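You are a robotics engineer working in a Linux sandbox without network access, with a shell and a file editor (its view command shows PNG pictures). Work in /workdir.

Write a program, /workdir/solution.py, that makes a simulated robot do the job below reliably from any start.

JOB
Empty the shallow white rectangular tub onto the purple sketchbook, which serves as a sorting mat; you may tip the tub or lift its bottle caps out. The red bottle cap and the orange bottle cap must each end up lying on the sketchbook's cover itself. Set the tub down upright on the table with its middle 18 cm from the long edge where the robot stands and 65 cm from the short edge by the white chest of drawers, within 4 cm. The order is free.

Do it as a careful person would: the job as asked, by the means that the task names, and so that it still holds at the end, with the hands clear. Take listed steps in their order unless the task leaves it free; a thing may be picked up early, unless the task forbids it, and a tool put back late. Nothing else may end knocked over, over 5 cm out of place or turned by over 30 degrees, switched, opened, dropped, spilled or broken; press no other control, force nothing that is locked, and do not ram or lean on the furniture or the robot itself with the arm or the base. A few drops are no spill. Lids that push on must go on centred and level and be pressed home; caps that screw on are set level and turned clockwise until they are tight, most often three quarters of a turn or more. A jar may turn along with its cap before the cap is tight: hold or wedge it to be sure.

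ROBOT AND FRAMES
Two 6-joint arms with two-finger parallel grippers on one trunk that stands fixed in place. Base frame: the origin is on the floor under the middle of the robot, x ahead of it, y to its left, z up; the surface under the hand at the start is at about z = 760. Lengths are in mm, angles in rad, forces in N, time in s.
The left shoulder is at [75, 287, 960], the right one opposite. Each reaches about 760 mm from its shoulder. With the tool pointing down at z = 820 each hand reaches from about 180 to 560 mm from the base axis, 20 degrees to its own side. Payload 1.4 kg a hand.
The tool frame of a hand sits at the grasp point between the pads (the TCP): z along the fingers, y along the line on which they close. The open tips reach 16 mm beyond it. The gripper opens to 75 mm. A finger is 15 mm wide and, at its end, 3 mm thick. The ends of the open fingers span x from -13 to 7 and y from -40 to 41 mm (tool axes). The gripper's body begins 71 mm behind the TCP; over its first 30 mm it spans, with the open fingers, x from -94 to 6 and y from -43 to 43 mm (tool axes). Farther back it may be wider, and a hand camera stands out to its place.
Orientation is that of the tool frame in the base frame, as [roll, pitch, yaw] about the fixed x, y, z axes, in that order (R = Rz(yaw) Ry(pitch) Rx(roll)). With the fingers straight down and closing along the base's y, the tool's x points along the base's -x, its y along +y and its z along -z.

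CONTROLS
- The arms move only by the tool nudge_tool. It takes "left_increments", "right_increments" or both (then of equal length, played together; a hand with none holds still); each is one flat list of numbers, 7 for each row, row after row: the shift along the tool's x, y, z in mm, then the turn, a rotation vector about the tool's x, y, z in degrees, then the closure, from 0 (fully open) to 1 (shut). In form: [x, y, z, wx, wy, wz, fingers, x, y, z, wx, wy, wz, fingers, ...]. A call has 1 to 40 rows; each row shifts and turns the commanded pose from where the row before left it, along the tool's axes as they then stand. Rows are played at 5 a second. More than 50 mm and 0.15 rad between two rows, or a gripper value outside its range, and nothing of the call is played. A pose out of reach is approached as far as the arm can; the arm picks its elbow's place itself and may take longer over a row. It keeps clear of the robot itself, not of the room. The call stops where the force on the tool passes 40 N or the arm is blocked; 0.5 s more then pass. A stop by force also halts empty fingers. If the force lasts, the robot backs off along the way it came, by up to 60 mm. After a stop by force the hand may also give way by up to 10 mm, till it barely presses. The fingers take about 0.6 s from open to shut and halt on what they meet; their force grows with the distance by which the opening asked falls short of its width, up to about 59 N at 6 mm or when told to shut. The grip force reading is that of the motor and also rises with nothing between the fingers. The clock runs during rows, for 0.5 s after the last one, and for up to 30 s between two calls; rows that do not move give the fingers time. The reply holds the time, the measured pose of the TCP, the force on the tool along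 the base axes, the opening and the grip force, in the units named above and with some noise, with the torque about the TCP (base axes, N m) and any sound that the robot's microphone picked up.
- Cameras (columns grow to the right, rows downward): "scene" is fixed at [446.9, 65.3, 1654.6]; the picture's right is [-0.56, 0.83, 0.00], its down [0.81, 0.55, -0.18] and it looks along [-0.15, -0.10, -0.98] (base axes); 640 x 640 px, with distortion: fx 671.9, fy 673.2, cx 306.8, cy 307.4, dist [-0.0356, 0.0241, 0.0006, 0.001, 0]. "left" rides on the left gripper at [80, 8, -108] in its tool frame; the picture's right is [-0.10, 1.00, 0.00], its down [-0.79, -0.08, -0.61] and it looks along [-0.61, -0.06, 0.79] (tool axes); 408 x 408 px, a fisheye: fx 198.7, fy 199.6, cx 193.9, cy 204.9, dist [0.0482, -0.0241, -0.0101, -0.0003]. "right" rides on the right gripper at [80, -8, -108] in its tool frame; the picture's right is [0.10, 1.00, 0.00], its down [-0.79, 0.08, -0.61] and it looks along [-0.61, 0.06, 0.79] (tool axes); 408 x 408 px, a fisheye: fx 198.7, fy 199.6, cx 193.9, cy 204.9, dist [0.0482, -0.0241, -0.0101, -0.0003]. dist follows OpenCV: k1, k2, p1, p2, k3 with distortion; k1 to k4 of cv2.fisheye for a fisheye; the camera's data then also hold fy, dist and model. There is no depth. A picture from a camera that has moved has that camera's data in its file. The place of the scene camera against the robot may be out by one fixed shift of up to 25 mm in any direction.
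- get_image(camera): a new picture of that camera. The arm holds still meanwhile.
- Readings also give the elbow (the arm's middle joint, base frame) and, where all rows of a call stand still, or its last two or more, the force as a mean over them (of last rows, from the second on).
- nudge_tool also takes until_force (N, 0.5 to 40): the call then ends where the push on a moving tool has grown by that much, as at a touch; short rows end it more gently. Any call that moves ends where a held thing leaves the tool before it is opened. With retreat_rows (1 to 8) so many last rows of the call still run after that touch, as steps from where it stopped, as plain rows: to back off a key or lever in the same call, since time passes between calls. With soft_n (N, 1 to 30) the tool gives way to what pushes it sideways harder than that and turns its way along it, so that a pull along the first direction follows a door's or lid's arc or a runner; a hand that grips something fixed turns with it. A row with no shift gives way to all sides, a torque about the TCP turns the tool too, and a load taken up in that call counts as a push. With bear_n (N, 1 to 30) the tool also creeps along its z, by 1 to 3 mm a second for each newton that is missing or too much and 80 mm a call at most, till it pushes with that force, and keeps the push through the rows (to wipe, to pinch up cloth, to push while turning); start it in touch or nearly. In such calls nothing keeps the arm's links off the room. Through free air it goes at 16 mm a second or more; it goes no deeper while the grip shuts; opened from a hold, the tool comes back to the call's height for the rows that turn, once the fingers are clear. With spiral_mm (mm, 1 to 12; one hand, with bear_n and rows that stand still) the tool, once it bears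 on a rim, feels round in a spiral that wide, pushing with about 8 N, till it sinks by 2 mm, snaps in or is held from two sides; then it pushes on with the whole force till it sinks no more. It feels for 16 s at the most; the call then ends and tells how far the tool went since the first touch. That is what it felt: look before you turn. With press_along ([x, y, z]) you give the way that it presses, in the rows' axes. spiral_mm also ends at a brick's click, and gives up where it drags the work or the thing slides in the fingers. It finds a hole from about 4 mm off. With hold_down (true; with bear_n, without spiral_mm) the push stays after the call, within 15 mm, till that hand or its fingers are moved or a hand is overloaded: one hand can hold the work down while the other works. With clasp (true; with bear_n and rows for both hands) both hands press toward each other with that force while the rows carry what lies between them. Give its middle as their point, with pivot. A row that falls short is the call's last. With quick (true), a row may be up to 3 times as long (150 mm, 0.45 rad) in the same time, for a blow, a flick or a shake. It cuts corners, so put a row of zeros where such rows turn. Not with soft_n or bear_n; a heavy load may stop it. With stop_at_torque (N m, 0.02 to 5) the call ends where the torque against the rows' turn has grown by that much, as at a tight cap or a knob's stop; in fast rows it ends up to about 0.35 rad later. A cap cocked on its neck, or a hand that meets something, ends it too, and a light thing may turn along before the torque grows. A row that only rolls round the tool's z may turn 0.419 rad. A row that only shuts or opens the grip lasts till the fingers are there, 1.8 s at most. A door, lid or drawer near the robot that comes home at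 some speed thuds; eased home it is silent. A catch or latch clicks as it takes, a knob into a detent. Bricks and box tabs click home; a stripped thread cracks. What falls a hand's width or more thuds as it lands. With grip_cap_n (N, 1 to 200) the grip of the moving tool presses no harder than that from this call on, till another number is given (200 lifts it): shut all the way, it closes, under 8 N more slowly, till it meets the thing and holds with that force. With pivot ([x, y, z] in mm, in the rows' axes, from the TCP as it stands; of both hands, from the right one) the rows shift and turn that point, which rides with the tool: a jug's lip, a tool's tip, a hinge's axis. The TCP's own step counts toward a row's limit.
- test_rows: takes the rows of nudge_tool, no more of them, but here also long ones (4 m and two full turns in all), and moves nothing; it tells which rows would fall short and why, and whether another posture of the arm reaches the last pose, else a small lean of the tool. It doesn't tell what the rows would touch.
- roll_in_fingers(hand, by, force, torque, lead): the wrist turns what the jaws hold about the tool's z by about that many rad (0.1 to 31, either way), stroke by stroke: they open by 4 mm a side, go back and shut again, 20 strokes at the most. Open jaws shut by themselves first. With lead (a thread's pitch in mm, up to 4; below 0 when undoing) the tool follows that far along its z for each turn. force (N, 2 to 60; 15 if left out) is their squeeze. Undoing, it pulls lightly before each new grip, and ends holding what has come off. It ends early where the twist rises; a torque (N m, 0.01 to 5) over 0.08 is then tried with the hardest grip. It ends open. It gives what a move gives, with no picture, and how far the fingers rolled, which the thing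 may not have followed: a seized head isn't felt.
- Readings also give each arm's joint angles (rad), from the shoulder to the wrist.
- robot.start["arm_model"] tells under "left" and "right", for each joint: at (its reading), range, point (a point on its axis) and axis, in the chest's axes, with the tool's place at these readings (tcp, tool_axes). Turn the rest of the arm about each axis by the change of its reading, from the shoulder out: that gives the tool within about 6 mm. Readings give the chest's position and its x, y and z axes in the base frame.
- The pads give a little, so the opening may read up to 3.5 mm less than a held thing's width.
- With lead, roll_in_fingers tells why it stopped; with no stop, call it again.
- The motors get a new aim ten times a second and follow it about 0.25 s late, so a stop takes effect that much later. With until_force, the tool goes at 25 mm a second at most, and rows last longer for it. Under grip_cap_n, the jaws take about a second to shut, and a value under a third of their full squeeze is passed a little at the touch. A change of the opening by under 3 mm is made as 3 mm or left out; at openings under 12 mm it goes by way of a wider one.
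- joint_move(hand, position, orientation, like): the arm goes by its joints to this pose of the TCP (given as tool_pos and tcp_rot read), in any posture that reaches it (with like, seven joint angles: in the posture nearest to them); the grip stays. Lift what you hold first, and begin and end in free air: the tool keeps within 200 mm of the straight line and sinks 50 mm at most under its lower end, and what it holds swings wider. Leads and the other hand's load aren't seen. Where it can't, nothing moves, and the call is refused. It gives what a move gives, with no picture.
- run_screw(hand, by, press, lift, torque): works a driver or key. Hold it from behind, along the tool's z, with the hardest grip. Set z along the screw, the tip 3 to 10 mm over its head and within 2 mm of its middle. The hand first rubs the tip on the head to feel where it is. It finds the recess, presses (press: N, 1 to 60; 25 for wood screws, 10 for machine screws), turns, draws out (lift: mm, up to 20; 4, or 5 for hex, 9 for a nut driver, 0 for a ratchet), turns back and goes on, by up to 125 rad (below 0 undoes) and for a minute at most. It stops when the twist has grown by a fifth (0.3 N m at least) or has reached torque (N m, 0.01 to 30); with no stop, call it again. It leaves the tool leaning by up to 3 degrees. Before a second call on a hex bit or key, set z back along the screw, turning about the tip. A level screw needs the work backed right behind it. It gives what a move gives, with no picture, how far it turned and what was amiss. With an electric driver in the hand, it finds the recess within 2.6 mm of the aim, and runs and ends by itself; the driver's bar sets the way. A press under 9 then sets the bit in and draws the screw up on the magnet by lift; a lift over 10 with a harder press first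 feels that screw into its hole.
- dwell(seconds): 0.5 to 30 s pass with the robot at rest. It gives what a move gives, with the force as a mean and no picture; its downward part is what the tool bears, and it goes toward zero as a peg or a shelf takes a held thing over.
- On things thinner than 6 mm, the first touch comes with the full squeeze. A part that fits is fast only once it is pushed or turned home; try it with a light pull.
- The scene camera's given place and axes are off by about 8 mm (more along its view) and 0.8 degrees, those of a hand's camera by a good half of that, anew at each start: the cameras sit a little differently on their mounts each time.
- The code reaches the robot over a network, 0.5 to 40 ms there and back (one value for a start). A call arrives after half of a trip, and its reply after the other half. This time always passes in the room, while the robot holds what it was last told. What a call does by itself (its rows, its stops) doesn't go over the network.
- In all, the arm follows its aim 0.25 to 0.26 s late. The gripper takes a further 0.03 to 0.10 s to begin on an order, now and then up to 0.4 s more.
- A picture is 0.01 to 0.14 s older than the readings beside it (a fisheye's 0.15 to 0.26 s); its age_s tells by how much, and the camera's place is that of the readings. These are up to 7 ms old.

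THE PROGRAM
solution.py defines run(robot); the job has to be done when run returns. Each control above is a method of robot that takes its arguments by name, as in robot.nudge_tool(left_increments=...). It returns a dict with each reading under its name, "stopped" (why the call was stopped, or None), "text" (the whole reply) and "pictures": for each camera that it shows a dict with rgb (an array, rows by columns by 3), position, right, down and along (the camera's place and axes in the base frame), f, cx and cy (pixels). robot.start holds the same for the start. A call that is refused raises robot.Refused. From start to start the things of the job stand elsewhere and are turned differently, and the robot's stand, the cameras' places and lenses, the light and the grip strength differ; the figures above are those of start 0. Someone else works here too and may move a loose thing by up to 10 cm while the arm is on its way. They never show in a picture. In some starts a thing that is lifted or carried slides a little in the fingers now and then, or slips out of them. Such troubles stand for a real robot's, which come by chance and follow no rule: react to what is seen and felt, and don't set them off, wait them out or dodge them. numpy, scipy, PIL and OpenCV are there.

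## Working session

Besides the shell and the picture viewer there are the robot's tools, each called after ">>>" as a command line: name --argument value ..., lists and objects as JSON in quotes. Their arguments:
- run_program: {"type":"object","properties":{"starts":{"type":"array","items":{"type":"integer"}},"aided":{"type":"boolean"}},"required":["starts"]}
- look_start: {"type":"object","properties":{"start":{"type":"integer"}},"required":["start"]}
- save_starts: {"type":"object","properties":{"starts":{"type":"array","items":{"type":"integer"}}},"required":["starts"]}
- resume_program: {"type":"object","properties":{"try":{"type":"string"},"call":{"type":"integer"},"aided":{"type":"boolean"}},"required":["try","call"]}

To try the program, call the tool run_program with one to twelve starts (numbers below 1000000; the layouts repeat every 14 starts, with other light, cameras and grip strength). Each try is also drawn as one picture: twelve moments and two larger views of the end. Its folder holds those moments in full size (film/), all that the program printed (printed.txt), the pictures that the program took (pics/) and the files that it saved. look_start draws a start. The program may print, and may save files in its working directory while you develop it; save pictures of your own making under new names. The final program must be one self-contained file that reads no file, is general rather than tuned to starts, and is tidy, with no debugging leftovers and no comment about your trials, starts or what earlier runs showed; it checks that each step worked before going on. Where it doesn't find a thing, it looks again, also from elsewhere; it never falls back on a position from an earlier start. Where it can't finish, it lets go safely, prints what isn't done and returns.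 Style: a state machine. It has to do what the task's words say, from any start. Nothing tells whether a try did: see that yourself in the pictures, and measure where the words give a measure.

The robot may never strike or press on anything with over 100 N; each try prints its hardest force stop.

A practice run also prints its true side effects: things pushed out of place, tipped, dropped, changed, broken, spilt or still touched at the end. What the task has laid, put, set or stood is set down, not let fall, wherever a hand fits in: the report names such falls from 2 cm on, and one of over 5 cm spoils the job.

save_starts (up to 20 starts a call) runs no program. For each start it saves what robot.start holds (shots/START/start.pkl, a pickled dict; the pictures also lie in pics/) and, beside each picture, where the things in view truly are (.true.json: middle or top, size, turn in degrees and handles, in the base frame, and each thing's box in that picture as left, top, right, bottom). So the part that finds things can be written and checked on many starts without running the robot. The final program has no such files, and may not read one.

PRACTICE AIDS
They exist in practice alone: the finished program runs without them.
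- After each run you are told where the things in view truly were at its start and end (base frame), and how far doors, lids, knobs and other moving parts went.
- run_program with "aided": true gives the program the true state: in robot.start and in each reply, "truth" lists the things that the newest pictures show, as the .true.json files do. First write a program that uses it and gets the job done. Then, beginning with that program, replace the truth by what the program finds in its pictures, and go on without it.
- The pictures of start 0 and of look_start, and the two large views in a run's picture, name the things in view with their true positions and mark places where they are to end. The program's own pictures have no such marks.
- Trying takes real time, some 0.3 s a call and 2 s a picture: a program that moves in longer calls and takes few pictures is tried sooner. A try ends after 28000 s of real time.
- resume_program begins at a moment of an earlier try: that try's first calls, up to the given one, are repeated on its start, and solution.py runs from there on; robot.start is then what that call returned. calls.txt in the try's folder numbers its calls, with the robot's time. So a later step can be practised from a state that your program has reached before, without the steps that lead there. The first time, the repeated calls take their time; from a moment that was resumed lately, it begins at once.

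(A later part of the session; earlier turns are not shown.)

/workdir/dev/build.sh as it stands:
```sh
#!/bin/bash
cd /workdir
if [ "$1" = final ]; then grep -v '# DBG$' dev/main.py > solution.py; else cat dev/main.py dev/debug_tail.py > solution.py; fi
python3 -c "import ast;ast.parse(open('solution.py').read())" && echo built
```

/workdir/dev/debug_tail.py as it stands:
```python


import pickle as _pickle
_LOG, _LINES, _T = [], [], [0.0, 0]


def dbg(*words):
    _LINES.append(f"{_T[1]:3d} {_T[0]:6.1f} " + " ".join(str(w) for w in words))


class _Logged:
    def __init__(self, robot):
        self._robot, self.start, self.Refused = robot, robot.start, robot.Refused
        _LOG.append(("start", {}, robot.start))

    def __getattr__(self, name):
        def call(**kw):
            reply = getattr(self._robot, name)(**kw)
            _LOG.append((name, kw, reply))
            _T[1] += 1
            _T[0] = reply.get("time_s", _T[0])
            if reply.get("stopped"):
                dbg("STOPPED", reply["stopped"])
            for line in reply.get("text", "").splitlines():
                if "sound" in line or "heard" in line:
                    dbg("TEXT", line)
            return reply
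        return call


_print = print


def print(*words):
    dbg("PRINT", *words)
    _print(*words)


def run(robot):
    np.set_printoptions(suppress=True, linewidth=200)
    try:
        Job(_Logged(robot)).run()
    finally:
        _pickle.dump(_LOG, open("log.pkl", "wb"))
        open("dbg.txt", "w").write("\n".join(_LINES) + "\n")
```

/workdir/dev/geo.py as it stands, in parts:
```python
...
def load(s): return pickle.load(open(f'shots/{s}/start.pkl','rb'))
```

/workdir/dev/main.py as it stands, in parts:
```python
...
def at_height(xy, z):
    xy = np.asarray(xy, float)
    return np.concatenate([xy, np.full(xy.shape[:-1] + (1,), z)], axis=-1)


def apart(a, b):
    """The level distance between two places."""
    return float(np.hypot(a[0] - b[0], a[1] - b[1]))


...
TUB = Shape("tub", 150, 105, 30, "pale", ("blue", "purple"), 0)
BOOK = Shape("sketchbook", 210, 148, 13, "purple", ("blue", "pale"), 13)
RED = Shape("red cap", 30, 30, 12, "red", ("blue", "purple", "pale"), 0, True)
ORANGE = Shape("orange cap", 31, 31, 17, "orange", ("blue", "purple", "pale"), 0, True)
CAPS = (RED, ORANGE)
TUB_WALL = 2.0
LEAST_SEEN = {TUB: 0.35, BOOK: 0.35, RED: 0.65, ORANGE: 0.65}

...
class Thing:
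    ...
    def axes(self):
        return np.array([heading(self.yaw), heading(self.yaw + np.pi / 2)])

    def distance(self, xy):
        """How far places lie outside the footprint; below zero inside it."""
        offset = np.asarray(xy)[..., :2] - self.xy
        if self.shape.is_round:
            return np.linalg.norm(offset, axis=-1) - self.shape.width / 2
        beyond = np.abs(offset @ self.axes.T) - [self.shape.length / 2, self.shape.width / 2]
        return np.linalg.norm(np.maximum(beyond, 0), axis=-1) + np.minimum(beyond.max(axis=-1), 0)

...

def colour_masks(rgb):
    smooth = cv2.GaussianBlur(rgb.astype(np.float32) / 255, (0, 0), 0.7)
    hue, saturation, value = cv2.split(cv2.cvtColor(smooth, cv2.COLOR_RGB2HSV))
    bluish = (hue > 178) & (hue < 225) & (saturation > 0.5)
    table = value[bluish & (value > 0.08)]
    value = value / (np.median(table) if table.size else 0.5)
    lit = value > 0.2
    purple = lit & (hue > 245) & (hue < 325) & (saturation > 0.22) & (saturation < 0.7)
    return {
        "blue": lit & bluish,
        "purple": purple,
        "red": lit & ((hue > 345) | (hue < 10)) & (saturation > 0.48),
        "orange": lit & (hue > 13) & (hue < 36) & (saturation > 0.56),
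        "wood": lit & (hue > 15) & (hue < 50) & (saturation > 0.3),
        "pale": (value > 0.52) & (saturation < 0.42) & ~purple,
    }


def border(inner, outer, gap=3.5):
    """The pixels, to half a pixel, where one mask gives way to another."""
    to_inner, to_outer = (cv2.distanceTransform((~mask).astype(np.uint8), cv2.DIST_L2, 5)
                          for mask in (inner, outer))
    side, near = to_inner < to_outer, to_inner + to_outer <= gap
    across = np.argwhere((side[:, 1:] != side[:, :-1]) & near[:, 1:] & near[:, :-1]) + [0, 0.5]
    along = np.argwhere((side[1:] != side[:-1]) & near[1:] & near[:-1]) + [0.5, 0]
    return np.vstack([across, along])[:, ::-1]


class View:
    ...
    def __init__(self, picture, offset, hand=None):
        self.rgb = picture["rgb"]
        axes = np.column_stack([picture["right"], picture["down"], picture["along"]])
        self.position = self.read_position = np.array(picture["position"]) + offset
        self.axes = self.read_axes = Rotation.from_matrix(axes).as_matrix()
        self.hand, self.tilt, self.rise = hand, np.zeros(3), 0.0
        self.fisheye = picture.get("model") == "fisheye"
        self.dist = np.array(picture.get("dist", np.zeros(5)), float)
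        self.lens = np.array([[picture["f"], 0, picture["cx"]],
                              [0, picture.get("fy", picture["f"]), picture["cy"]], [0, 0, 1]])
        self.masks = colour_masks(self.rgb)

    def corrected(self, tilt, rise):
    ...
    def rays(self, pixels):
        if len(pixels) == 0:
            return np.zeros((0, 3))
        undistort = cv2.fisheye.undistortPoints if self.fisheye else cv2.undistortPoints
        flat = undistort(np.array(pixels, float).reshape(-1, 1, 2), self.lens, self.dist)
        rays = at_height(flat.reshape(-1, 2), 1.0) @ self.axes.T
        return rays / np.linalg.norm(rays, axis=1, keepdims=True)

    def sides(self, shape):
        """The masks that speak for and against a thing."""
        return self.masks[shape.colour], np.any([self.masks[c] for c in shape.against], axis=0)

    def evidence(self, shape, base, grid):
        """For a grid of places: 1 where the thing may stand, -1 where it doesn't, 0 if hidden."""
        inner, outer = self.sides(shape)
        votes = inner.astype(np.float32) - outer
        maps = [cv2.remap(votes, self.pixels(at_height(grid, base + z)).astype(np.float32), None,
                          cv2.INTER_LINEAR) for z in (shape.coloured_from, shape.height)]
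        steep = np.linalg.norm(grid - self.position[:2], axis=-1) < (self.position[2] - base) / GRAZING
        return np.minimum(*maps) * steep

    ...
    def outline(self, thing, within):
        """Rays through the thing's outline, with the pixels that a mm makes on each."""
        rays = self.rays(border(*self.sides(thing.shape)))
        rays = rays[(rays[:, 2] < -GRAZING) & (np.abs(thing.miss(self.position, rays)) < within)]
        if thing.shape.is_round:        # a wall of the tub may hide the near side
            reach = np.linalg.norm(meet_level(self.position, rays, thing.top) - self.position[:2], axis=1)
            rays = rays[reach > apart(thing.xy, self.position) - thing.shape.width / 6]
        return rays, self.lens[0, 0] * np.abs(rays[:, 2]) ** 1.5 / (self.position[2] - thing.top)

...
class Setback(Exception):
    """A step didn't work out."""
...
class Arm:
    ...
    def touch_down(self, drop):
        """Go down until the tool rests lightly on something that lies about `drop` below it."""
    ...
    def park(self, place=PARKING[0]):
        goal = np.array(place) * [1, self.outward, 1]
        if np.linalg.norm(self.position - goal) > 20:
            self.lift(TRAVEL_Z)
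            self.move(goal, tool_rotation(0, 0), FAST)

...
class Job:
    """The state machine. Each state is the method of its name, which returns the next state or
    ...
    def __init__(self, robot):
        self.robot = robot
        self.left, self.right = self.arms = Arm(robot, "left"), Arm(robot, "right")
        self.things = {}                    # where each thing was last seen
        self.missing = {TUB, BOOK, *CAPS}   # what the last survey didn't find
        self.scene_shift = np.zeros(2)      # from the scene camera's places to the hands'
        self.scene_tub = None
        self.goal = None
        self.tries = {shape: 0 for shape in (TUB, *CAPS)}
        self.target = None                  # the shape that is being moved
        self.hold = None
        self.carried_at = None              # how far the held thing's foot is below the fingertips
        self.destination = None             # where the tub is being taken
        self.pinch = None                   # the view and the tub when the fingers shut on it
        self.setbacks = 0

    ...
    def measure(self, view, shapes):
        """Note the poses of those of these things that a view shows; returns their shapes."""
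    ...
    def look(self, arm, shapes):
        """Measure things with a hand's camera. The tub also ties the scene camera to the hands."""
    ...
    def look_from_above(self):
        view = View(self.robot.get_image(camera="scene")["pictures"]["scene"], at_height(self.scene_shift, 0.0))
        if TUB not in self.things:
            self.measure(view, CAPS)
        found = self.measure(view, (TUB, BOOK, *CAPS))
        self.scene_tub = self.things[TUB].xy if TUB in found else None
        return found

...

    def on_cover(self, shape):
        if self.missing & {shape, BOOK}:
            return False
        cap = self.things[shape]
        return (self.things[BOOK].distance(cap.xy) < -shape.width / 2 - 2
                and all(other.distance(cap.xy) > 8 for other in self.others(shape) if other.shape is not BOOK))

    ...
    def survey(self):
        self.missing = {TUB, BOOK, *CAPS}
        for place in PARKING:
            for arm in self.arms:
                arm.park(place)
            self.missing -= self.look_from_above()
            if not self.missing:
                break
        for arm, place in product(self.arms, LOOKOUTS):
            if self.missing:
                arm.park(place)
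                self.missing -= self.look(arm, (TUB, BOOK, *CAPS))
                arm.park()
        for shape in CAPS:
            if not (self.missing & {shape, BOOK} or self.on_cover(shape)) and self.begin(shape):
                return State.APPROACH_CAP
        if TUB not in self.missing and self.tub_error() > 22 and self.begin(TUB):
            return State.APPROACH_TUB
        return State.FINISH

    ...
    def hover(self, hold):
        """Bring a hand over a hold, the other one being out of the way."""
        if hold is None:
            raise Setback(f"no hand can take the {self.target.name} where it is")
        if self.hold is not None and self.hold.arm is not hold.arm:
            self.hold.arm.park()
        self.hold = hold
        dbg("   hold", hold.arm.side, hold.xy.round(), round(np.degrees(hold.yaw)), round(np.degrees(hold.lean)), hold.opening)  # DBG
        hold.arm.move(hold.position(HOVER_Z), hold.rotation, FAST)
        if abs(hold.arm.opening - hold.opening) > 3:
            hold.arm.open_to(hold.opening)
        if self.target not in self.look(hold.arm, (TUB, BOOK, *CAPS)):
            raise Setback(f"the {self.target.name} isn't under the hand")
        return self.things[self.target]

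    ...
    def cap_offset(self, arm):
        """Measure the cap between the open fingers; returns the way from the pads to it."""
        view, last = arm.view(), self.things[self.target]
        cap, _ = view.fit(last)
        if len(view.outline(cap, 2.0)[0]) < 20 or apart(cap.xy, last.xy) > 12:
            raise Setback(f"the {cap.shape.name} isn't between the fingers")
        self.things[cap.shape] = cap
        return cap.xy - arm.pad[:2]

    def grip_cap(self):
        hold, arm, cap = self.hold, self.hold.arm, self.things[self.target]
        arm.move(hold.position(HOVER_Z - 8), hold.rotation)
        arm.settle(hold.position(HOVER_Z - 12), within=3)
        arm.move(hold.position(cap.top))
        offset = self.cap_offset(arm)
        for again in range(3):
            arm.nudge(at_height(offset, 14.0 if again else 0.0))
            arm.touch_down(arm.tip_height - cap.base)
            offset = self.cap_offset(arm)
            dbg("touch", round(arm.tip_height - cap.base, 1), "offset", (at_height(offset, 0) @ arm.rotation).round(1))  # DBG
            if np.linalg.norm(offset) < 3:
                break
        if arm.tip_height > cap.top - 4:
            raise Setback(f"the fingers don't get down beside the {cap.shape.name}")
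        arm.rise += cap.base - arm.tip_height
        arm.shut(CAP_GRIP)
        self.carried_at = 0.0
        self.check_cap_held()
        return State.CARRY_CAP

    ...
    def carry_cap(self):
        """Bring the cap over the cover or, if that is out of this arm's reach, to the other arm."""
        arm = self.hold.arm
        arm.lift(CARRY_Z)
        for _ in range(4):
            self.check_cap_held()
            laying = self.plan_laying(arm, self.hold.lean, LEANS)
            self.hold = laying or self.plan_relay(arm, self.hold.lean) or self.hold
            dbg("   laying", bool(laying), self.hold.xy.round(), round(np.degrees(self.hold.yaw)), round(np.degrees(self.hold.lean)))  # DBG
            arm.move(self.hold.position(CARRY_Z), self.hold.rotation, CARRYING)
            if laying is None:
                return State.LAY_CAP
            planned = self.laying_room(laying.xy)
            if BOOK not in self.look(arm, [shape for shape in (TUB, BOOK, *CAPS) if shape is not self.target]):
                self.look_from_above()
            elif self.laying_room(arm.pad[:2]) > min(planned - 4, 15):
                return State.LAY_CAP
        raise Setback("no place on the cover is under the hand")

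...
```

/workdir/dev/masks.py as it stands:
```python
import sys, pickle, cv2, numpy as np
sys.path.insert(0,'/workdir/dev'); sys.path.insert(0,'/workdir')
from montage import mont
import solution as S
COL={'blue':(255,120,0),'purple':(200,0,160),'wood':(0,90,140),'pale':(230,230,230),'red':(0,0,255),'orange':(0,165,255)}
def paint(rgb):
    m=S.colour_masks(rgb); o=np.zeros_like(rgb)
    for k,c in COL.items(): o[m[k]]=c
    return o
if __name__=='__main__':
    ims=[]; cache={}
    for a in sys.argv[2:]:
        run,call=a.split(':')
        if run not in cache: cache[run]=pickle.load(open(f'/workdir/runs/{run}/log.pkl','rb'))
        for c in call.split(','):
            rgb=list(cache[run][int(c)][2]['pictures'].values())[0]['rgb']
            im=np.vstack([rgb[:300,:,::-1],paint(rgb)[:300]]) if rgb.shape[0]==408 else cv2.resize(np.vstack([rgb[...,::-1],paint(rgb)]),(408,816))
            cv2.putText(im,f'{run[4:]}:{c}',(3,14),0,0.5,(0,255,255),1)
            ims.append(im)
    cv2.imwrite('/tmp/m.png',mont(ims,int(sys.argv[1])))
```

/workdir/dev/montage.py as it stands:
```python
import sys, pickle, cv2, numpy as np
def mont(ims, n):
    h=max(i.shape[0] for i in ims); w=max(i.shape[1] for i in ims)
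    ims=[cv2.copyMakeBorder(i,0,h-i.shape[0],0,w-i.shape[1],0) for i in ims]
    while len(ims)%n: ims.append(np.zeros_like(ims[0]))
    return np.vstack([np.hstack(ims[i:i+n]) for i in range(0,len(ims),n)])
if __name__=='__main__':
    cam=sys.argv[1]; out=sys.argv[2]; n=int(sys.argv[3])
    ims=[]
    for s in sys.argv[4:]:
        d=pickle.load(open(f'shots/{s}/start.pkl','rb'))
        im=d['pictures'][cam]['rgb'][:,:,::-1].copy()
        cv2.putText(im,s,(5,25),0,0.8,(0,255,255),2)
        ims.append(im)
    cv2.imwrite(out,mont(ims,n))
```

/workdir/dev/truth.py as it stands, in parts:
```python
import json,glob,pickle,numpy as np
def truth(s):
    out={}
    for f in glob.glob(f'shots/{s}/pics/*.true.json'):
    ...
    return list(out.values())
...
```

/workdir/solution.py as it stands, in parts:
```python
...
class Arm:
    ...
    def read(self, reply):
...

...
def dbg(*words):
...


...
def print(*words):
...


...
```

View /tmp/m.png

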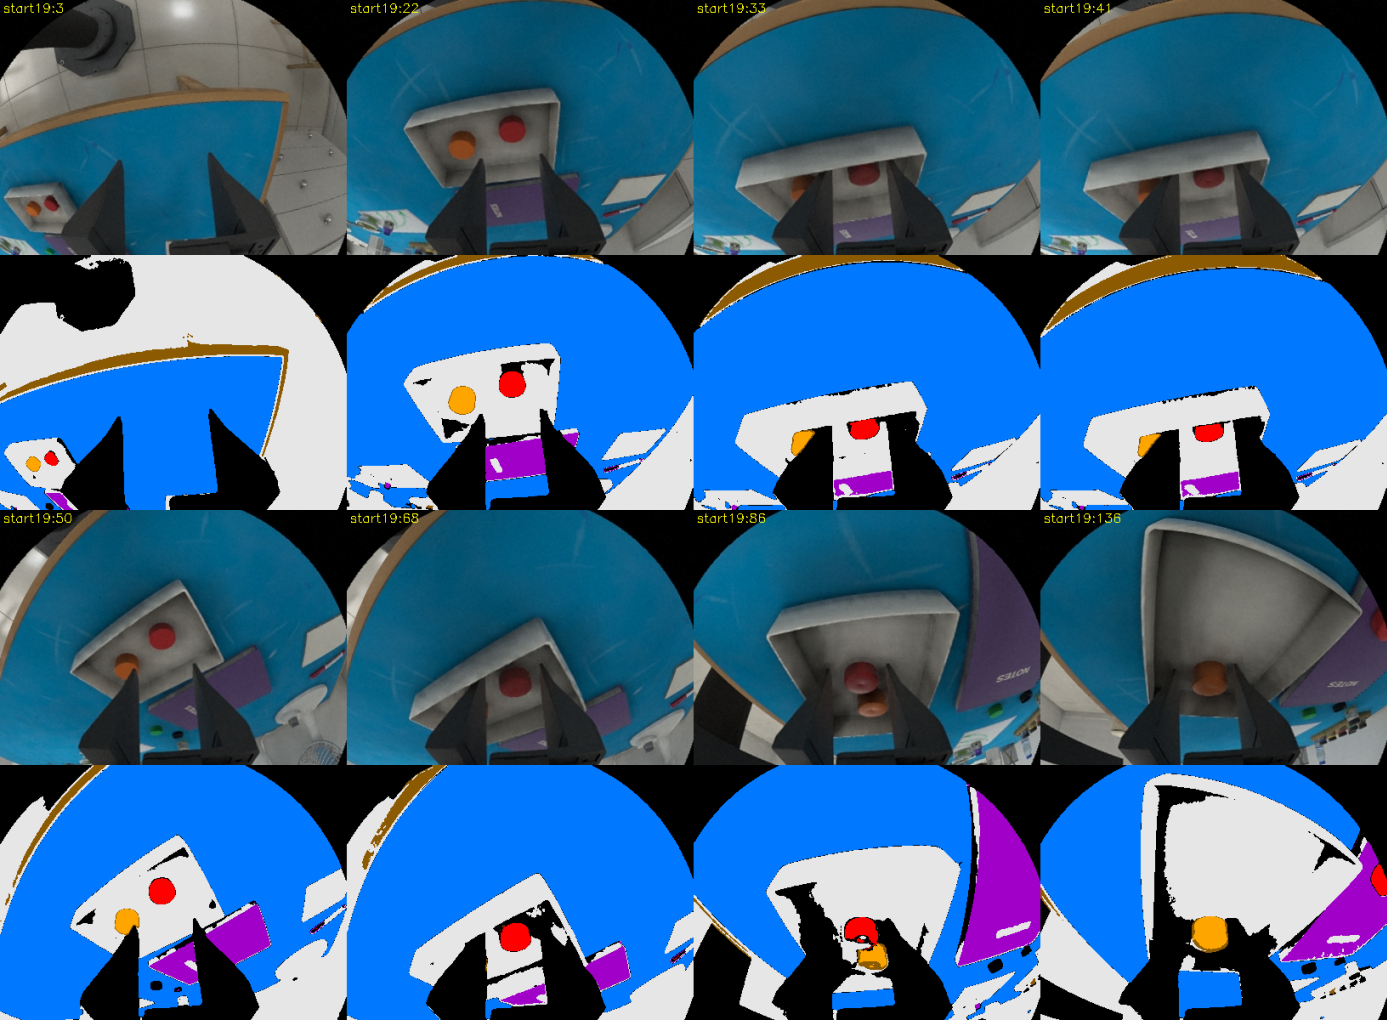

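```bash
cd /workdir && cat > dev/t9.py <<'EOF'
import sys,pickle,re,glob; sys.path.insert(0,'/workdir'); sys.path.insert(0,'/workdir/dev')
import solution as S, numpy as np, cv2
from montage import mont
from masks import paint
ims=[]
for run in sorted(sum((glob.glob('runs/'+p) for p in sys.argv[1:]),[])):
    log=pickle.load(open(run+'/log.pkl','rb')); lines=open(run+'/dbg.txt').read().splitlines()
    calls=[int(l.split()[0]) for l in lines if l.split()[2]=='touch' or "between the fingers" in l]
    for c in (calls if run.endswith('start19') else calls[:1]+calls[-1:]):
        rgb=list(log[c][2]['pictures'].values())[0]['rgb']; w=np.s_[155:235,160:245]
        hsv=cv2.cvtColor(cv2.GaussianBlur(rgb.astype(np.float32)/255,(0,0),.7),cv2.COLOR_RGB2HSV)
        sat=cv2.applyColorMap((hsv[...,1]*255).astype(np.uint8),cv2.COLORMAP_JET)
        ims.append(np.vstack([np.clip(rgb[w][...,::-1]*1.5,0,255).astype(np.uint8),sat[w],paint(rgb)[w]]))
cv2.imwrite('/tmp/m.png',mont(ims,17)); print(len(ims))
EOF
python3 dev/t9.py '007_*' '008_*' '009_start1[789]' '009_start20'
```

```text
48
```

View /tmp/m.png

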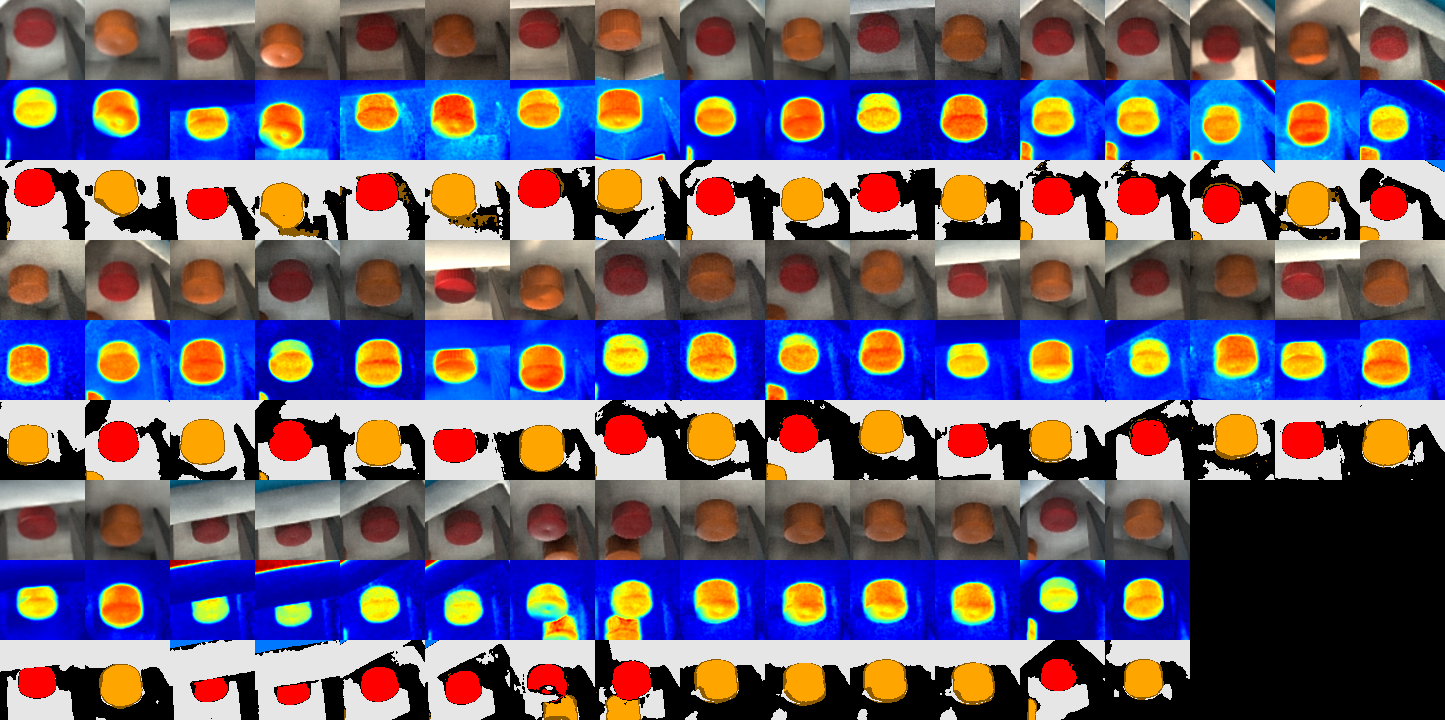

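```bash
cd /workdir && python3 - <<'EOF'
s=open('dev/main.py').read()
def sub(a,b,new):
    global s
    i=s.index(a); j=s.index(b,i)
    s=s[:i]+new+s[j:]
def rep(a,b):
    global s
    assert s.count(a)==1,(s.count(a),a)
    s=s.replace(a,b)
sub('''def colour_masks(rgb):''','''def border(''','''def colour_masks(rgb):
    """The masks of the colours, and for each thing's colour the two that meet at its outline."""
    smooth = cv2.GaussianBlur(rgb.astype(np.float32) / 255, (0, 0), 0.7)
    hue, saturation, value = cv2.split(cv2.cvtColor(smooth, cv2.COLOR_RGB2HSV))
    bluish = (hue > 178) & (hue < 225) & (saturation > 0.5)
    table = value[bluish & (value > 0.08)]
    value = value / (np.median(table) if table.size else 0.5)
    lit = value > 0.2
    blue = lit & bluish
    purple = lit & (hue > 245) & (hue < 325) & (saturation > 0.22) & (saturation < 0.7)
    pale = (value > 0.52) & (saturation < 0.42) & ~purple
    reddish = lit & ((hue > 340) | (hue < 10)) & (saturation > 0.35)
    orangish = lit & (hue > 13) & (hue < 36) & (saturation > 0.45)
    pages = cv2.dilate(purple.astype(np.uint8), np.ones((17, 17))) > 0
    masks = {"blue": blue, "purple": purple, "pale": pale,
             "red": reddish & (saturation > 0.45), "orange": orangish & (saturation > 0.56),
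             "wood": lit & (hue > 15) & (hue < 50) & (saturation > 0.3)}
    outlines = {"purple": (purple, blue | pale), "pale": (pale & ~pages, blue),
                "red": (reddish, ~reddish), "orange": (orangish, ~orangish)}
    return masks, outlines


''')
rep('''        self.masks = colour_masks(self.rgb)
''','''        self.masks, outlines = colour_masks(self.rgb)
        self.borders = {colour: self.rays(border(*pair)) @ self.axes for colour, pair in outlines.items()}
''')
sub('''    def sides(self, shape):''','''        maps = [cv2.remap''','''    def evidence(self, shape, base, grid):
        """For a grid of places: 1 where the thing may stand, -1 where it doesn't, 0 if hidden."""
        votes = self.masks[shape.colour].astype(np.float32) - np.any([self.masks[c] for c in shape.against], axis=0)
''')
rep('''        rays = self.rays(border(*self.sides(thing.shape)))
''','''        rays = self.borders[thing.shape.colour] @ self.axes.T
''')
rep('''            arm.touch_down(arm.tip_height - cap.base)
            offset = self.cap_offset(arm)
            dbg("touch", round(arm.tip_height - cap.base, 1), "offset", (at_height(offset, 0) @ arm.rotation).round(1))  # DBG
            if np.linalg.norm(offset) < 3:
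                break
        if arm.tip_height > cap.top - 4:
            raise Setback(f"the fingers don't get down beside the {cap.shape.name}")
        arm.rise += cap.base - arm.tip_height
''','''            arm.touch_down(arm.tip_height - cap.base)
            if arm.tip_height > cap.base + 8:
                raise Setback(f"the fingers don't get down beside the {cap.shape.name}")
            off = arm.tip_height - cap.base  # DBG
            arm.rise += cap.base - arm.tip_height
            offset = self.cap_offset(arm)
            dbg("touch", round(off, 1), "offset", (at_height(offset, 0) @ arm.rotation).round(1))  # DBG
            if np.linalg.norm(offset) < 3:
                break
''')
rep('''apart(cap.xy, last.xy) > 12:''','''apart(cap.xy, last.xy) > 18:''')
rep('''        if self.target not in self.look(hold.arm, (TUB, BOOK, *CAPS)):''','''        if self.target not in self.look(hold.arm, self.near(hold.xy)):''')
rep('''self.look(arm, [shape for shape in (TUB, BOOK, *CAPS) if shape is not self.target]):''','''self.look(arm, [shape for shape in self.near(laying.xy) if shape is not self.target]):''')
rep('''self.look(arm, (TUB, BOOK, *CAPS))
                arm.park()''','''self.look(arm, [shape for shape in SHAPES if shape in self.missing])
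                arm.park()''')
rep('''    def on_cover(self, shape):''','''    def near(self, xy):
        return [shape for shape in SHAPES if shape in self.things and self.things[shape].distance(xy) < 55]

    def on_cover(self, shape):''')
rep('''CAPS = (RED, ORANGE)
''','''CAPS = (RED, ORANGE)
SHAPES = (TUB, BOOK, *CAPS)
''')
s=s.replace('{TUB, BOOK, *CAPS}   #','set(SHAPES)          #').replace('{TUB, BOOK, *CAPS}','set(SHAPES)').replace('self.measure(view, (TUB, BOOK, *CAPS))','self.measure(view, SHAPES)')
open('dev/main.py','w').write(s)
m=open('dev/masks.py').read().replace("m=S.colour_masks(rgb);","m=S.colour_masks(rgb)[0];"); open('dev/masks.py','w').write(m)
EOF
dev/build.sh; OMP_NUM_THREADS=1 python3 dev/t7.py 'start(19|9|8)$' '009_*' '008_*' '007_*' | cut -c1-110
```

```text
built
009_start19 22 l [1.8 0.8] -2.1 tsro [429.4  72.2] [593.2  96.6] 3.2 touch 1.5
009_start19 50 l [3.  0.1] -1.2 tsro [430.5  80. ] [597.6 104.6] 1.4 touch 1.6
009_start19 77 l [0.8 0.5] -2.3 tsro [430.5  90.6] [594.9 105.4] 1.9
009_start19 92 l [1.2 1. ] -2.7 tsro [429.4  89.6] [593.  101.1] 2.8 touch -0.5
009_start19 107 l [ 0.8 -0.1] -2.7 tso [443.2  93.9] [600.9 103.4] 1.7 laid 0.3
009_start19 120 l [1.5 0.4] -3.5 tsro [436.5  92.8] [592.5 106.4] 2.4 touch -0.4
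009_start19 142 l [1.4 0.6] -3.5 tsro [434.3  94.1] [592.2 107.2] 2.6 touch -0.4
009_start19 166 l [ 1.4 -0.3] -3.5 tsr [446.5  96.5] [598.9 101.4] 2.7 laid 1.0
009_start19 179 r [-0.3  2.5] -2.5 tsro [443.8 112.3] [593.4 121.4] 2.4
009_start19 204 r [-4.1 -1.6] -2.5 s [443.8 112.3] [583.5 105.1] 2.4
008_start9 25 l [-3.4 -2.1] 0.5 tsro [426.7  83.1] [602.7 101.4] 1.5 touch -2.3
008_start9 44 l [-2.8 -3.9] 0.5 tso [439.1  92.4] [604.5  94.3] 1.0 laid -0.8
008_start9 59 l [-0.7 -3.5] 4.8 tsro [433.1  94.1] [610.5  95.9] 3.5 touch -0.2
008_start9 73 l [ 1.9 -4. ] 4.8 tsr [434.3  95.1] [601.4 102.8] 1.6 laid 1.0
008_start9 84 r [-1.6  2.7] -5.3 tsro [428.8  90. ] [599.5  94. ] 1.8
008_start9 106 r [-1.6  2.7] -5.3 s [428.8  90. ] [576.2  66.6] 3.3
007_start8 22 l [0.1 0.8] -1.5 tsro [427.1  25.7] [610.4  49.5] 3.2 touch -0.3
007_start8 41 l [-0.6  0.5] -1.5 tso [430.2  27.7] [612.7  52.1] 1.3 laid 0.9
007_start8 58 l [-0.1  1.1] -3.4 tsro [432.4  19.7] [616.4  42.5] 1.3 touch -0.4
007_start8 77 l [-1.5  0.2] -3.4 sr [432.4  19.7] [616.8  51.6] 0.9 laid 0.6
007_start8 87 r [-1.9  0.5] -3.0 tsro [421.7  22.2] [606.3  46.6] 1.3
touch 46 -0.2 1.0 -3.2 1.8
laid 43 0.8 1.7 -1.6 9.4
tilt max 15.382443642630157 rise -11.4 4.9 time 5.7
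```

```bash
cd /workdir && cat > dev/mischief.py <<'EOF'


class _Slipping:
    """Test harness: loses what is carried, part of the way along."""
    def __init__(self, robot, job_box, caps=3, tubs=1):
        self._robot, self.start, self.Refused, self.box = robot, robot.start, robot.Refused, job_box
        self.rng = np.random.default_rng(int(abs(robot.start["pictures"]["scene"]["position"][0]) * 1000) + SEED)
        self.left = {"cap": caps, "tub": tubs}

    def get_image(self, **kw):
        return self._robot.get_image(**kw)

    def nudge_tool(self, **kw):
        job = self.box[0]
        key = next(k for k in kw if k.endswith("increments"))
        rows = np.array(kw[key]).reshape(-1, 7)
        kind = "tub" if job.target is TUB else "cap"
        if job.carried_at is not None and len(rows) > 5 and np.abs(rows[:, :3].sum(0)).max() > 60 and self.left[kind] > 0:
            self.left[kind] -= 1
            rows = np.repeat(rows * [.5, .5, .5, .5, .5, .5, 1], 2, axis=0)[:40]
            n = int(np.clip(self.rng.uniform(*SPAN) * len(rows), 1, len(rows) - 1))
            side = key.split("_")[0]
            r = self._robot.nudge_tool(**{key: rows[:n].ravel().tolist()})
            dbg("MISCHIEF slip at", r[f"{side}_tool_pos"])
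            wide = 1 - (r[f"{side}_opening"] + 14) / 75
            self._robot.nudge_tool(**{key: [0, 0, 0, 0, 0, 0, wide] * 2})
            return self._robot.nudge_tool(**{key: rows[n:].ravel().tolist()})
        return self._robot.nudge_tool(**kw)


SEED, SPAN = 0, (0.15, 0.65)


def run(robot):
    np.set_printoptions(suppress=True, linewidth=200)
    box = []
    try:
        box.append(Job(_Logged(_Slipping(robot, box))))
        box[0].run()
    finally:
        _pickle.dump(_LOG, open("log.pkl", "wb"))
        open("dbg.txt", "w").write("\n".join(_LINES) + "\n")
EOF
cp solution.py dev/last_plain.py; cat dev/main.py dev/debug_tail.py dev/mischief.py > solution.py
```

```text
(no output)
```

>>> run_program --starts '[0,5,8,10]' --aided true

```text
start 0: the program ran to its end; ended at 586 s after 384 calls; force stops 0; side effects: none; picture: runs/010_start0/film.png
truly, at the start (base frame, mm): bottle cap middle [370.0, 60.0, 768.0], turned -90.0 degrees; sketchbook middle [581.0, 72.0, 766.0], turned 171.0 degrees; bottle cap middle [380.0, 0.0, 770.0], turned -90.0 degrees; cap tub middle [380.0, 30.0, 775.0], turned -90.0 degrees; craft table top [630.0, -300.0, 760.0], turned -90.0 degrees; bottle cap middle [570.0, -100.0, 766.0], turned -90.0 degrees; violet paint jar middle [605.0, -317.0, 779.0], turned -98.0 degrees; grass painting middle [611.0, -301.0, 760.0], its own corners [[537.0, -197.0, 760.0], [540.0, -408.0, 760.0], [688.0, -405.0, 760.0], [687.0, -195.0, 760.0]], 100% lying open; paint jar lid middle [640.0, -85.0, 765.0], turned -70.0 degrees; wide flat paintbrush middle [563.0, -421.0, 794.0], turned 66.0 degrees; mixing cup middle [583.0, -387.0, 775.0], turned -90.0 degrees; paint jar lid middle [715.0, -115.0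, 794.0], turned -80.0 degrees; white paint jar middle [715.0, -115.0, 779.0], turned -80.0 degrees
truly, at the end (base frame, mm): bottle cap middle [464.0, 76.0, 775.0], turned -153.0 degrees; sketchbook middle [581.0, 72.0, 766.0], turned 171.0 degrees; bottle cap middle [469.0, 11.0, 768.0], turned -98.0 degrees; cap tub middle [394.0, -194.0, 775.0], turned -88.0 degrees; craft table top [630.0, -300.0, 760.0], turned -90.0 degrees; postcard-size canvas board middle [565.0, 325.0, 762.0], turned -95.0 degrees; wide flat paintbrush middle [563.0, -421.0, 794.0], turned 66.0 degrees; mixing cup middle [583.0, -387.0, 775.0], turned -90.0 degrees; violet paint jar middle [605.0, -317.0, 779.0], turned -98.0 degrees
truly, parts that move: pen drawer slides from 0 (shut) to 320 (open) mm: 0 at the start, 0 to 0 on the way, 0 at the end; desk fan speed dial turns from 0 (shut) to 120 (open) degrees: 0 at the start, 0 to 0 on the way, 0 at the end; desk fan vanes turns from 0 (shut) to 180 (open) degrees: 0 at the start, 0 to 0 on the way, 0 at the end
the tub's place is at [ 406. -201.]
LAY_CAP: the red cap isn't in the fingers
APPROACH_CAP: the red cap isn't under the hand
LAY_CAP: the red cap isn't in the fingers
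APPROACH_CAP: the red cap isn't under the hand
APPROACH_CAP: the red cap isn't under the hand
APPROACH_CAP: the red cap isn't under the hand
LAY_CAP: the orange cap isn't in the fingers
APPROACH_CAP: the orange cap isn't under the hand
APPROACH_CAP: the orange cap isn't under the hand
APPROACH_CAP: the orange cap isn't under the hand
APPROACH_CAP: the orange cap isn't under the hand
APPROACH_CAP: the orange cap isn't under the hand
CARRY_TUB: the tub has slid in the fingers
NOT DONE: the red cap isn't seen lying on the sketchbook; the orange cap isn't seen lying on the sketchbook

start 5: the program ran to its end; ended at 550 s after 356 calls; force stops 0; side effects: none; picture: runs/010_start5/film.png
truly, at the start (base frame, mm): bottle cap middle [420.0, 110.0, 768.0], turned -90.0 degrees; sketchbook middle [603.0, 106.0, 766.0], turned -177.0 degrees; bottle cap middle [430.0, 50.0, 770.0], turned -90.0 degrees; cap tub middle [430.0, 80.0, 775.0], turned -90.0 degrees; craft table top [680.0, -250.0, 760.0], turned -90.0 degrees; bottle cap middle [620.0, -50.0, 766.0], turned -90.0 degrees; postcard-size canvas board middle [615.0, 375.0, 762.0], turned -95.0 degrees; violet paint jar middle [655.0, -267.0, 779.0], turned -98.0 degrees; paint jar lid middle [690.0, -35.0, 765.0], turned -70.0 degrees; grass painting middle [661.0, -250.0, 760.0], its own corners [[587.0, -147.0, 760.0], [590.0, -358.0, 760.0], [738.0, -354.0, 760.0], [737.0, -145.0, 760.0]], 100% lying open; wide flat paintbrush middle [613.0, -371.0, 794.0], turned 66.0 degrees; pen cap middle [725.0, 343.0, 766.0], turned 5.0 degrees; mixing cup middle [633.0, -337.0, 775.0], turned -90.0 degrees
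truly, at the end (base frame, mm): bottle cap middle [504.0, 139.0, 766.0], turned -98.0 degrees; sketchbook middle [603.0, 106.0, 766.0], turned -177.0 degrees; bottle cap middle [516.0, 132.0, 787.0], turned -85.0 degrees; cap tub middle [460.0, -148.0, 775.0], turned -91.0 degrees; craft table top [680.0, -250.0, 760.0], turned -90.0 degrees; wide flat paintbrush middle [613.0, -371.0, 794.0], turned 66.0 degrees; postcard-size canvas board middle [615.0, 375.0, 762.0], turned -95.0 degrees; mixing cup middle [633.0, -337.0, 775.0], turned -90.0 degrees; violet paint jar middle [655.0, -267.0, 779.0], turned -98.0 degrees; pen drawer middle [504.0, 130.0, 656.0], slid to 0.0 (shut 0.0, open 320.0)
truly, parts that move: desk fan speed dial turns from 0 (shut) to 120 (open) degrees: 0 at the start, 0 to 0 on the way, 0 at the end; desk fan vanes turns from 0 (shut) to 180 (open) degrees: 0 at the start, 0 to 0 on the way, 0 at the end; pen drawer slides from 0 (shut) to 320 (open) mm: 0 at the start, 0 to 0 on the way, 0 at the end
the tub's place is at [ 458. -145.]
LAY_CAP: the red cap isn't in the fingers
APPROACH_CAP: the red cap isn't under the hand
APPROACH_CAP: the red cap isn't under the hand
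APPROACH_CAP: the red cap isn't under the hand
APPROACH_CAP: the red cap isn't under the hand
APPROACH_CAP: the red cap isn't under the hand
LAY_CAP: the orange cap isn't in the fingers
LAY_CAP: the orange cap isn't in the fingers
APPROACH_CAP: no hand can take the orange cap where it is
APPROACH_CAP: no hand can take the orange cap where it is
APPROACH_CAP: no hand can take the orange cap where it is
APPROACH_CAP: no hand can take the orange cap where it is
CARRY_TUB: the tub has slid in the fingers
NOT DONE: the red cap isn't seen lying on the sketchbook; the orange cap isn't seen lying on the sketchbook

start 8: the program ran to its end; ended at 469 s after 296 calls; force stops 0; side effects: none; picture: runs/010_start8/film.png
truly, at the start (base frame, mm): bottle cap middle [420.0, 60.0, 768.0], turned -90.0 degrees; sketchbook middle [616.0, 54.0, 766.0], turned 94.0 degrees; bottle cap middle [430.0, 0.0, 770.0], turned -90.0 degrees; cap tub middle [430.0, 30.0, 775.0], turned -90.0 degrees; craft table top [680.0, -300.0, 760.0], turned -90.0 degrees; bottle cap middle [620.0, -100.0, 766.0], turned -90.0 degrees; violet paint jar middle [655.0, -317.0, 779.0], turned -98.0 degrees; paint jar lid middle [690.0, -85.0, 765.0], turned -70.0 degrees; grass painting middle [661.0, -301.0, 760.0], its own corners [[587.0, -197.0, 760.0], [590.0, -408.0, 760.0], [738.0, -405.0, 760.0], [737.0, -195.0, 760.0]], 100% lying open; wide flat paintbrush middle [613.0, -421.0, 794.0], turned 66.0 degrees; mixing cup middle [633.0, -387.0, 775.0], turned -90.0 degrees; paint jar lid middle [765.0, -115.0, 794.0], turned -80.0 degrees; postcard-size canvas board middle [615.0, 325.0, 762.0], turned -95.0 degrees; white paint jar middle [765.0, -115.0, 779.0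], turned -80.0 degrees
truly, at the end (base frame, mm): bottle cap middle [495.0, 79.0, 775.0], turned -92.0 degrees; sketchbook middle [667.0, 89.0, 766.0], turned 94.0 degrees; bottle cap middle [492.0, -13.0, 768.0], turned 58.0 degrees; cap tub middle [460.0, -197.0, 775.0], turned -93.0 degrees; craft table top [680.0, -300.0, 760.0], turned -90.0 degrees; postcard-size canvas board middle [615.0, 325.0, 762.0], turned -95.0 degrees; wide flat paintbrush middle [613.0, -421.0, 794.0], turned 66.0 degrees; mixing cup middle [633.0, -387.0, 775.0], turned -90.0 degrees
truly, parts that move: desk fan speed dial turns from 0 (shut) to 120 (open) degrees: 0 at the start, 0 to 0 on the way, 0 at the end; desk fan vanes turns from 0 (shut) to 180 (open) degrees: 0 at the start, 0 to 0 on the way, 0 at the end
the tub's place is at [ 458. -198.]
CARRY_CAP: the red cap isn't in the fingers
APPROACH_CAP: the red cap isn't under the hand
LAY_CAP: the orange cap isn't in the fingers
APPROACH_CAP: the red cap isn't under the hand
APPROACH_CAP: the red cap isn't under the hand
APPROACH_CAP: the red cap isn't under the hand
APPROACH_CAP: the red cap isn't under the hand
APPROACH_CAP: the orange cap isn't under the hand
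APPROACH_CAP: the orange cap isn't under the hand
APPROACH_CAP: the orange cap isn't under the hand
APPROACH_CAP: the orange cap isn't under the hand
APPROACH_CAP: the orange cap isn't under the hand
CARRY_TUB: the tub has slid in the fingers
NOT DONE: the red cap isn't seen lying on the sketchbook; the orange cap isn't seen lying on the sketchbook

start 10: the program ran to its end; ended at 289 s after 227 calls; force stops 0; side effects: none; picture: runs/010_start10/film.png
truly, at the start (base frame, mm): bottle cap middle [320.0, 110.0, 768.0], turned -90.0 degrees; sketchbook middle [526.0, 121.0, 766.0], turned 3.0 degrees; bottle cap middle [330.0, 50.0, 770.0], turned -90.0 degrees; cap tub middle [330.0, 80.0, 775.0], turned -90.0 degrees; craft table top [580.0, -250.0, 760.0], turned -90.0 degrees; bottle cap middle [520.0, -50.0, 766.0], turned -90.0 degrees; postcard-size canvas board middle [515.0, 375.0, 762.0], turned -95.0 degrees; paint jar lid middle [590.0, -35.0, 765.0], turned -70.0 degrees; pen cap middle [625.0, 343.0, 766.0], turned 5.0 degrees; sketch pen middle [620.0, 396.0, 765.0], turned 5.0 degrees; violet paint jar middle [555.0, -267.0, 779.0], turned -98.0 degrees; grass painting middle [561.0, -251.0, 760.0], its own corners [[487.0, -147.0, 760.0], [490.0, -358.0, 760.0], [638.0, -355.0, 760.0], [637.0, -145.0, 760.0]], 100% lying open; paint jar lid middle [665.0, -65.0, 794.0], turned -80.0 degrees; white paint jar middle [665.0, -65.0, 779.0], turned -80.0 degrees; mixing cup middle [533.0, -337.0, 775.0], turned -90.0 degrees; wide flat paintbrush middle [513.0, -371.0, 794.0], turned 66.0 degrees
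truly, at the end (base frame, mm): bottle cap middle [407.0, 141.0, 766.0], turned -70.0 degrees; sketchbook middle [526.0, 121.0, 766.0], turned 3.0 degrees; bottle cap middle [499.0, 170.0, 781.0], turned 134.0 degrees; cap tub middle [358.0, -156.0, 775.0], turned -91.0 degrees; craft table top [580.0, -250.0, 760.0], turned -90.0 degrees; wide flat paintbrush middle [513.0, -371.0, 794.0], turned 66.0 degrees; postcard-size canvas board middle [515.0, 375.0, 762.0], turned -95.0 degrees; mixing cup middle [533.0, -337.0, 775.0], turned -90.0 degrees; violet paint jar middle [555.0, -267.0, 779.0], turned -98.0 degrees; grass painting middle [561.0, -251.0, 760.0], its own corners [[487.0, -147.0, 760.0], [490.0, -358.0, 760.0], [638.0, -355.0, 760.0], [637.0, -145.0, 760.0]], 100% lying open; pen cap middle [625.0, 343.0, 766.0], turned 5.0 degrees; sketch pen middle [620.0, 396.0, 765.0], turned 5.0 degrees; spare mixing cup middle [560.0, -555.0, 775.0], turned -50.0 degrees; bottle cap middle [520.0, -50.0, 766.0], turned -90.0 degrees
truly, parts that move: desk fan speed dial turns from 0 (shut) to 120 (open) degrees: 0 at the start, 0 to 0 on the way, 0 at the end
the tub's place is at [ 356. -149.]
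LAY_CAP: the red cap isn't in the fingers
APPROACH_CAP: the red cap isn't under the hand
APPROACH_CAP: the red cap isn't under the hand
APPROACH_CAP: the red cap isn't under the hand
APPROACH_CAP: the red cap isn't under the hand
APPROACH_CAP: the red cap isn't under the hand
LAY_CAP: the orange cap isn't in the fingers
LAY_CAP: the orange cap isn't in the fingers
CARRY_TUB: the tub has slid in the fingers
NOT DONE: the red cap isn't seen lying on the sketchbook
```

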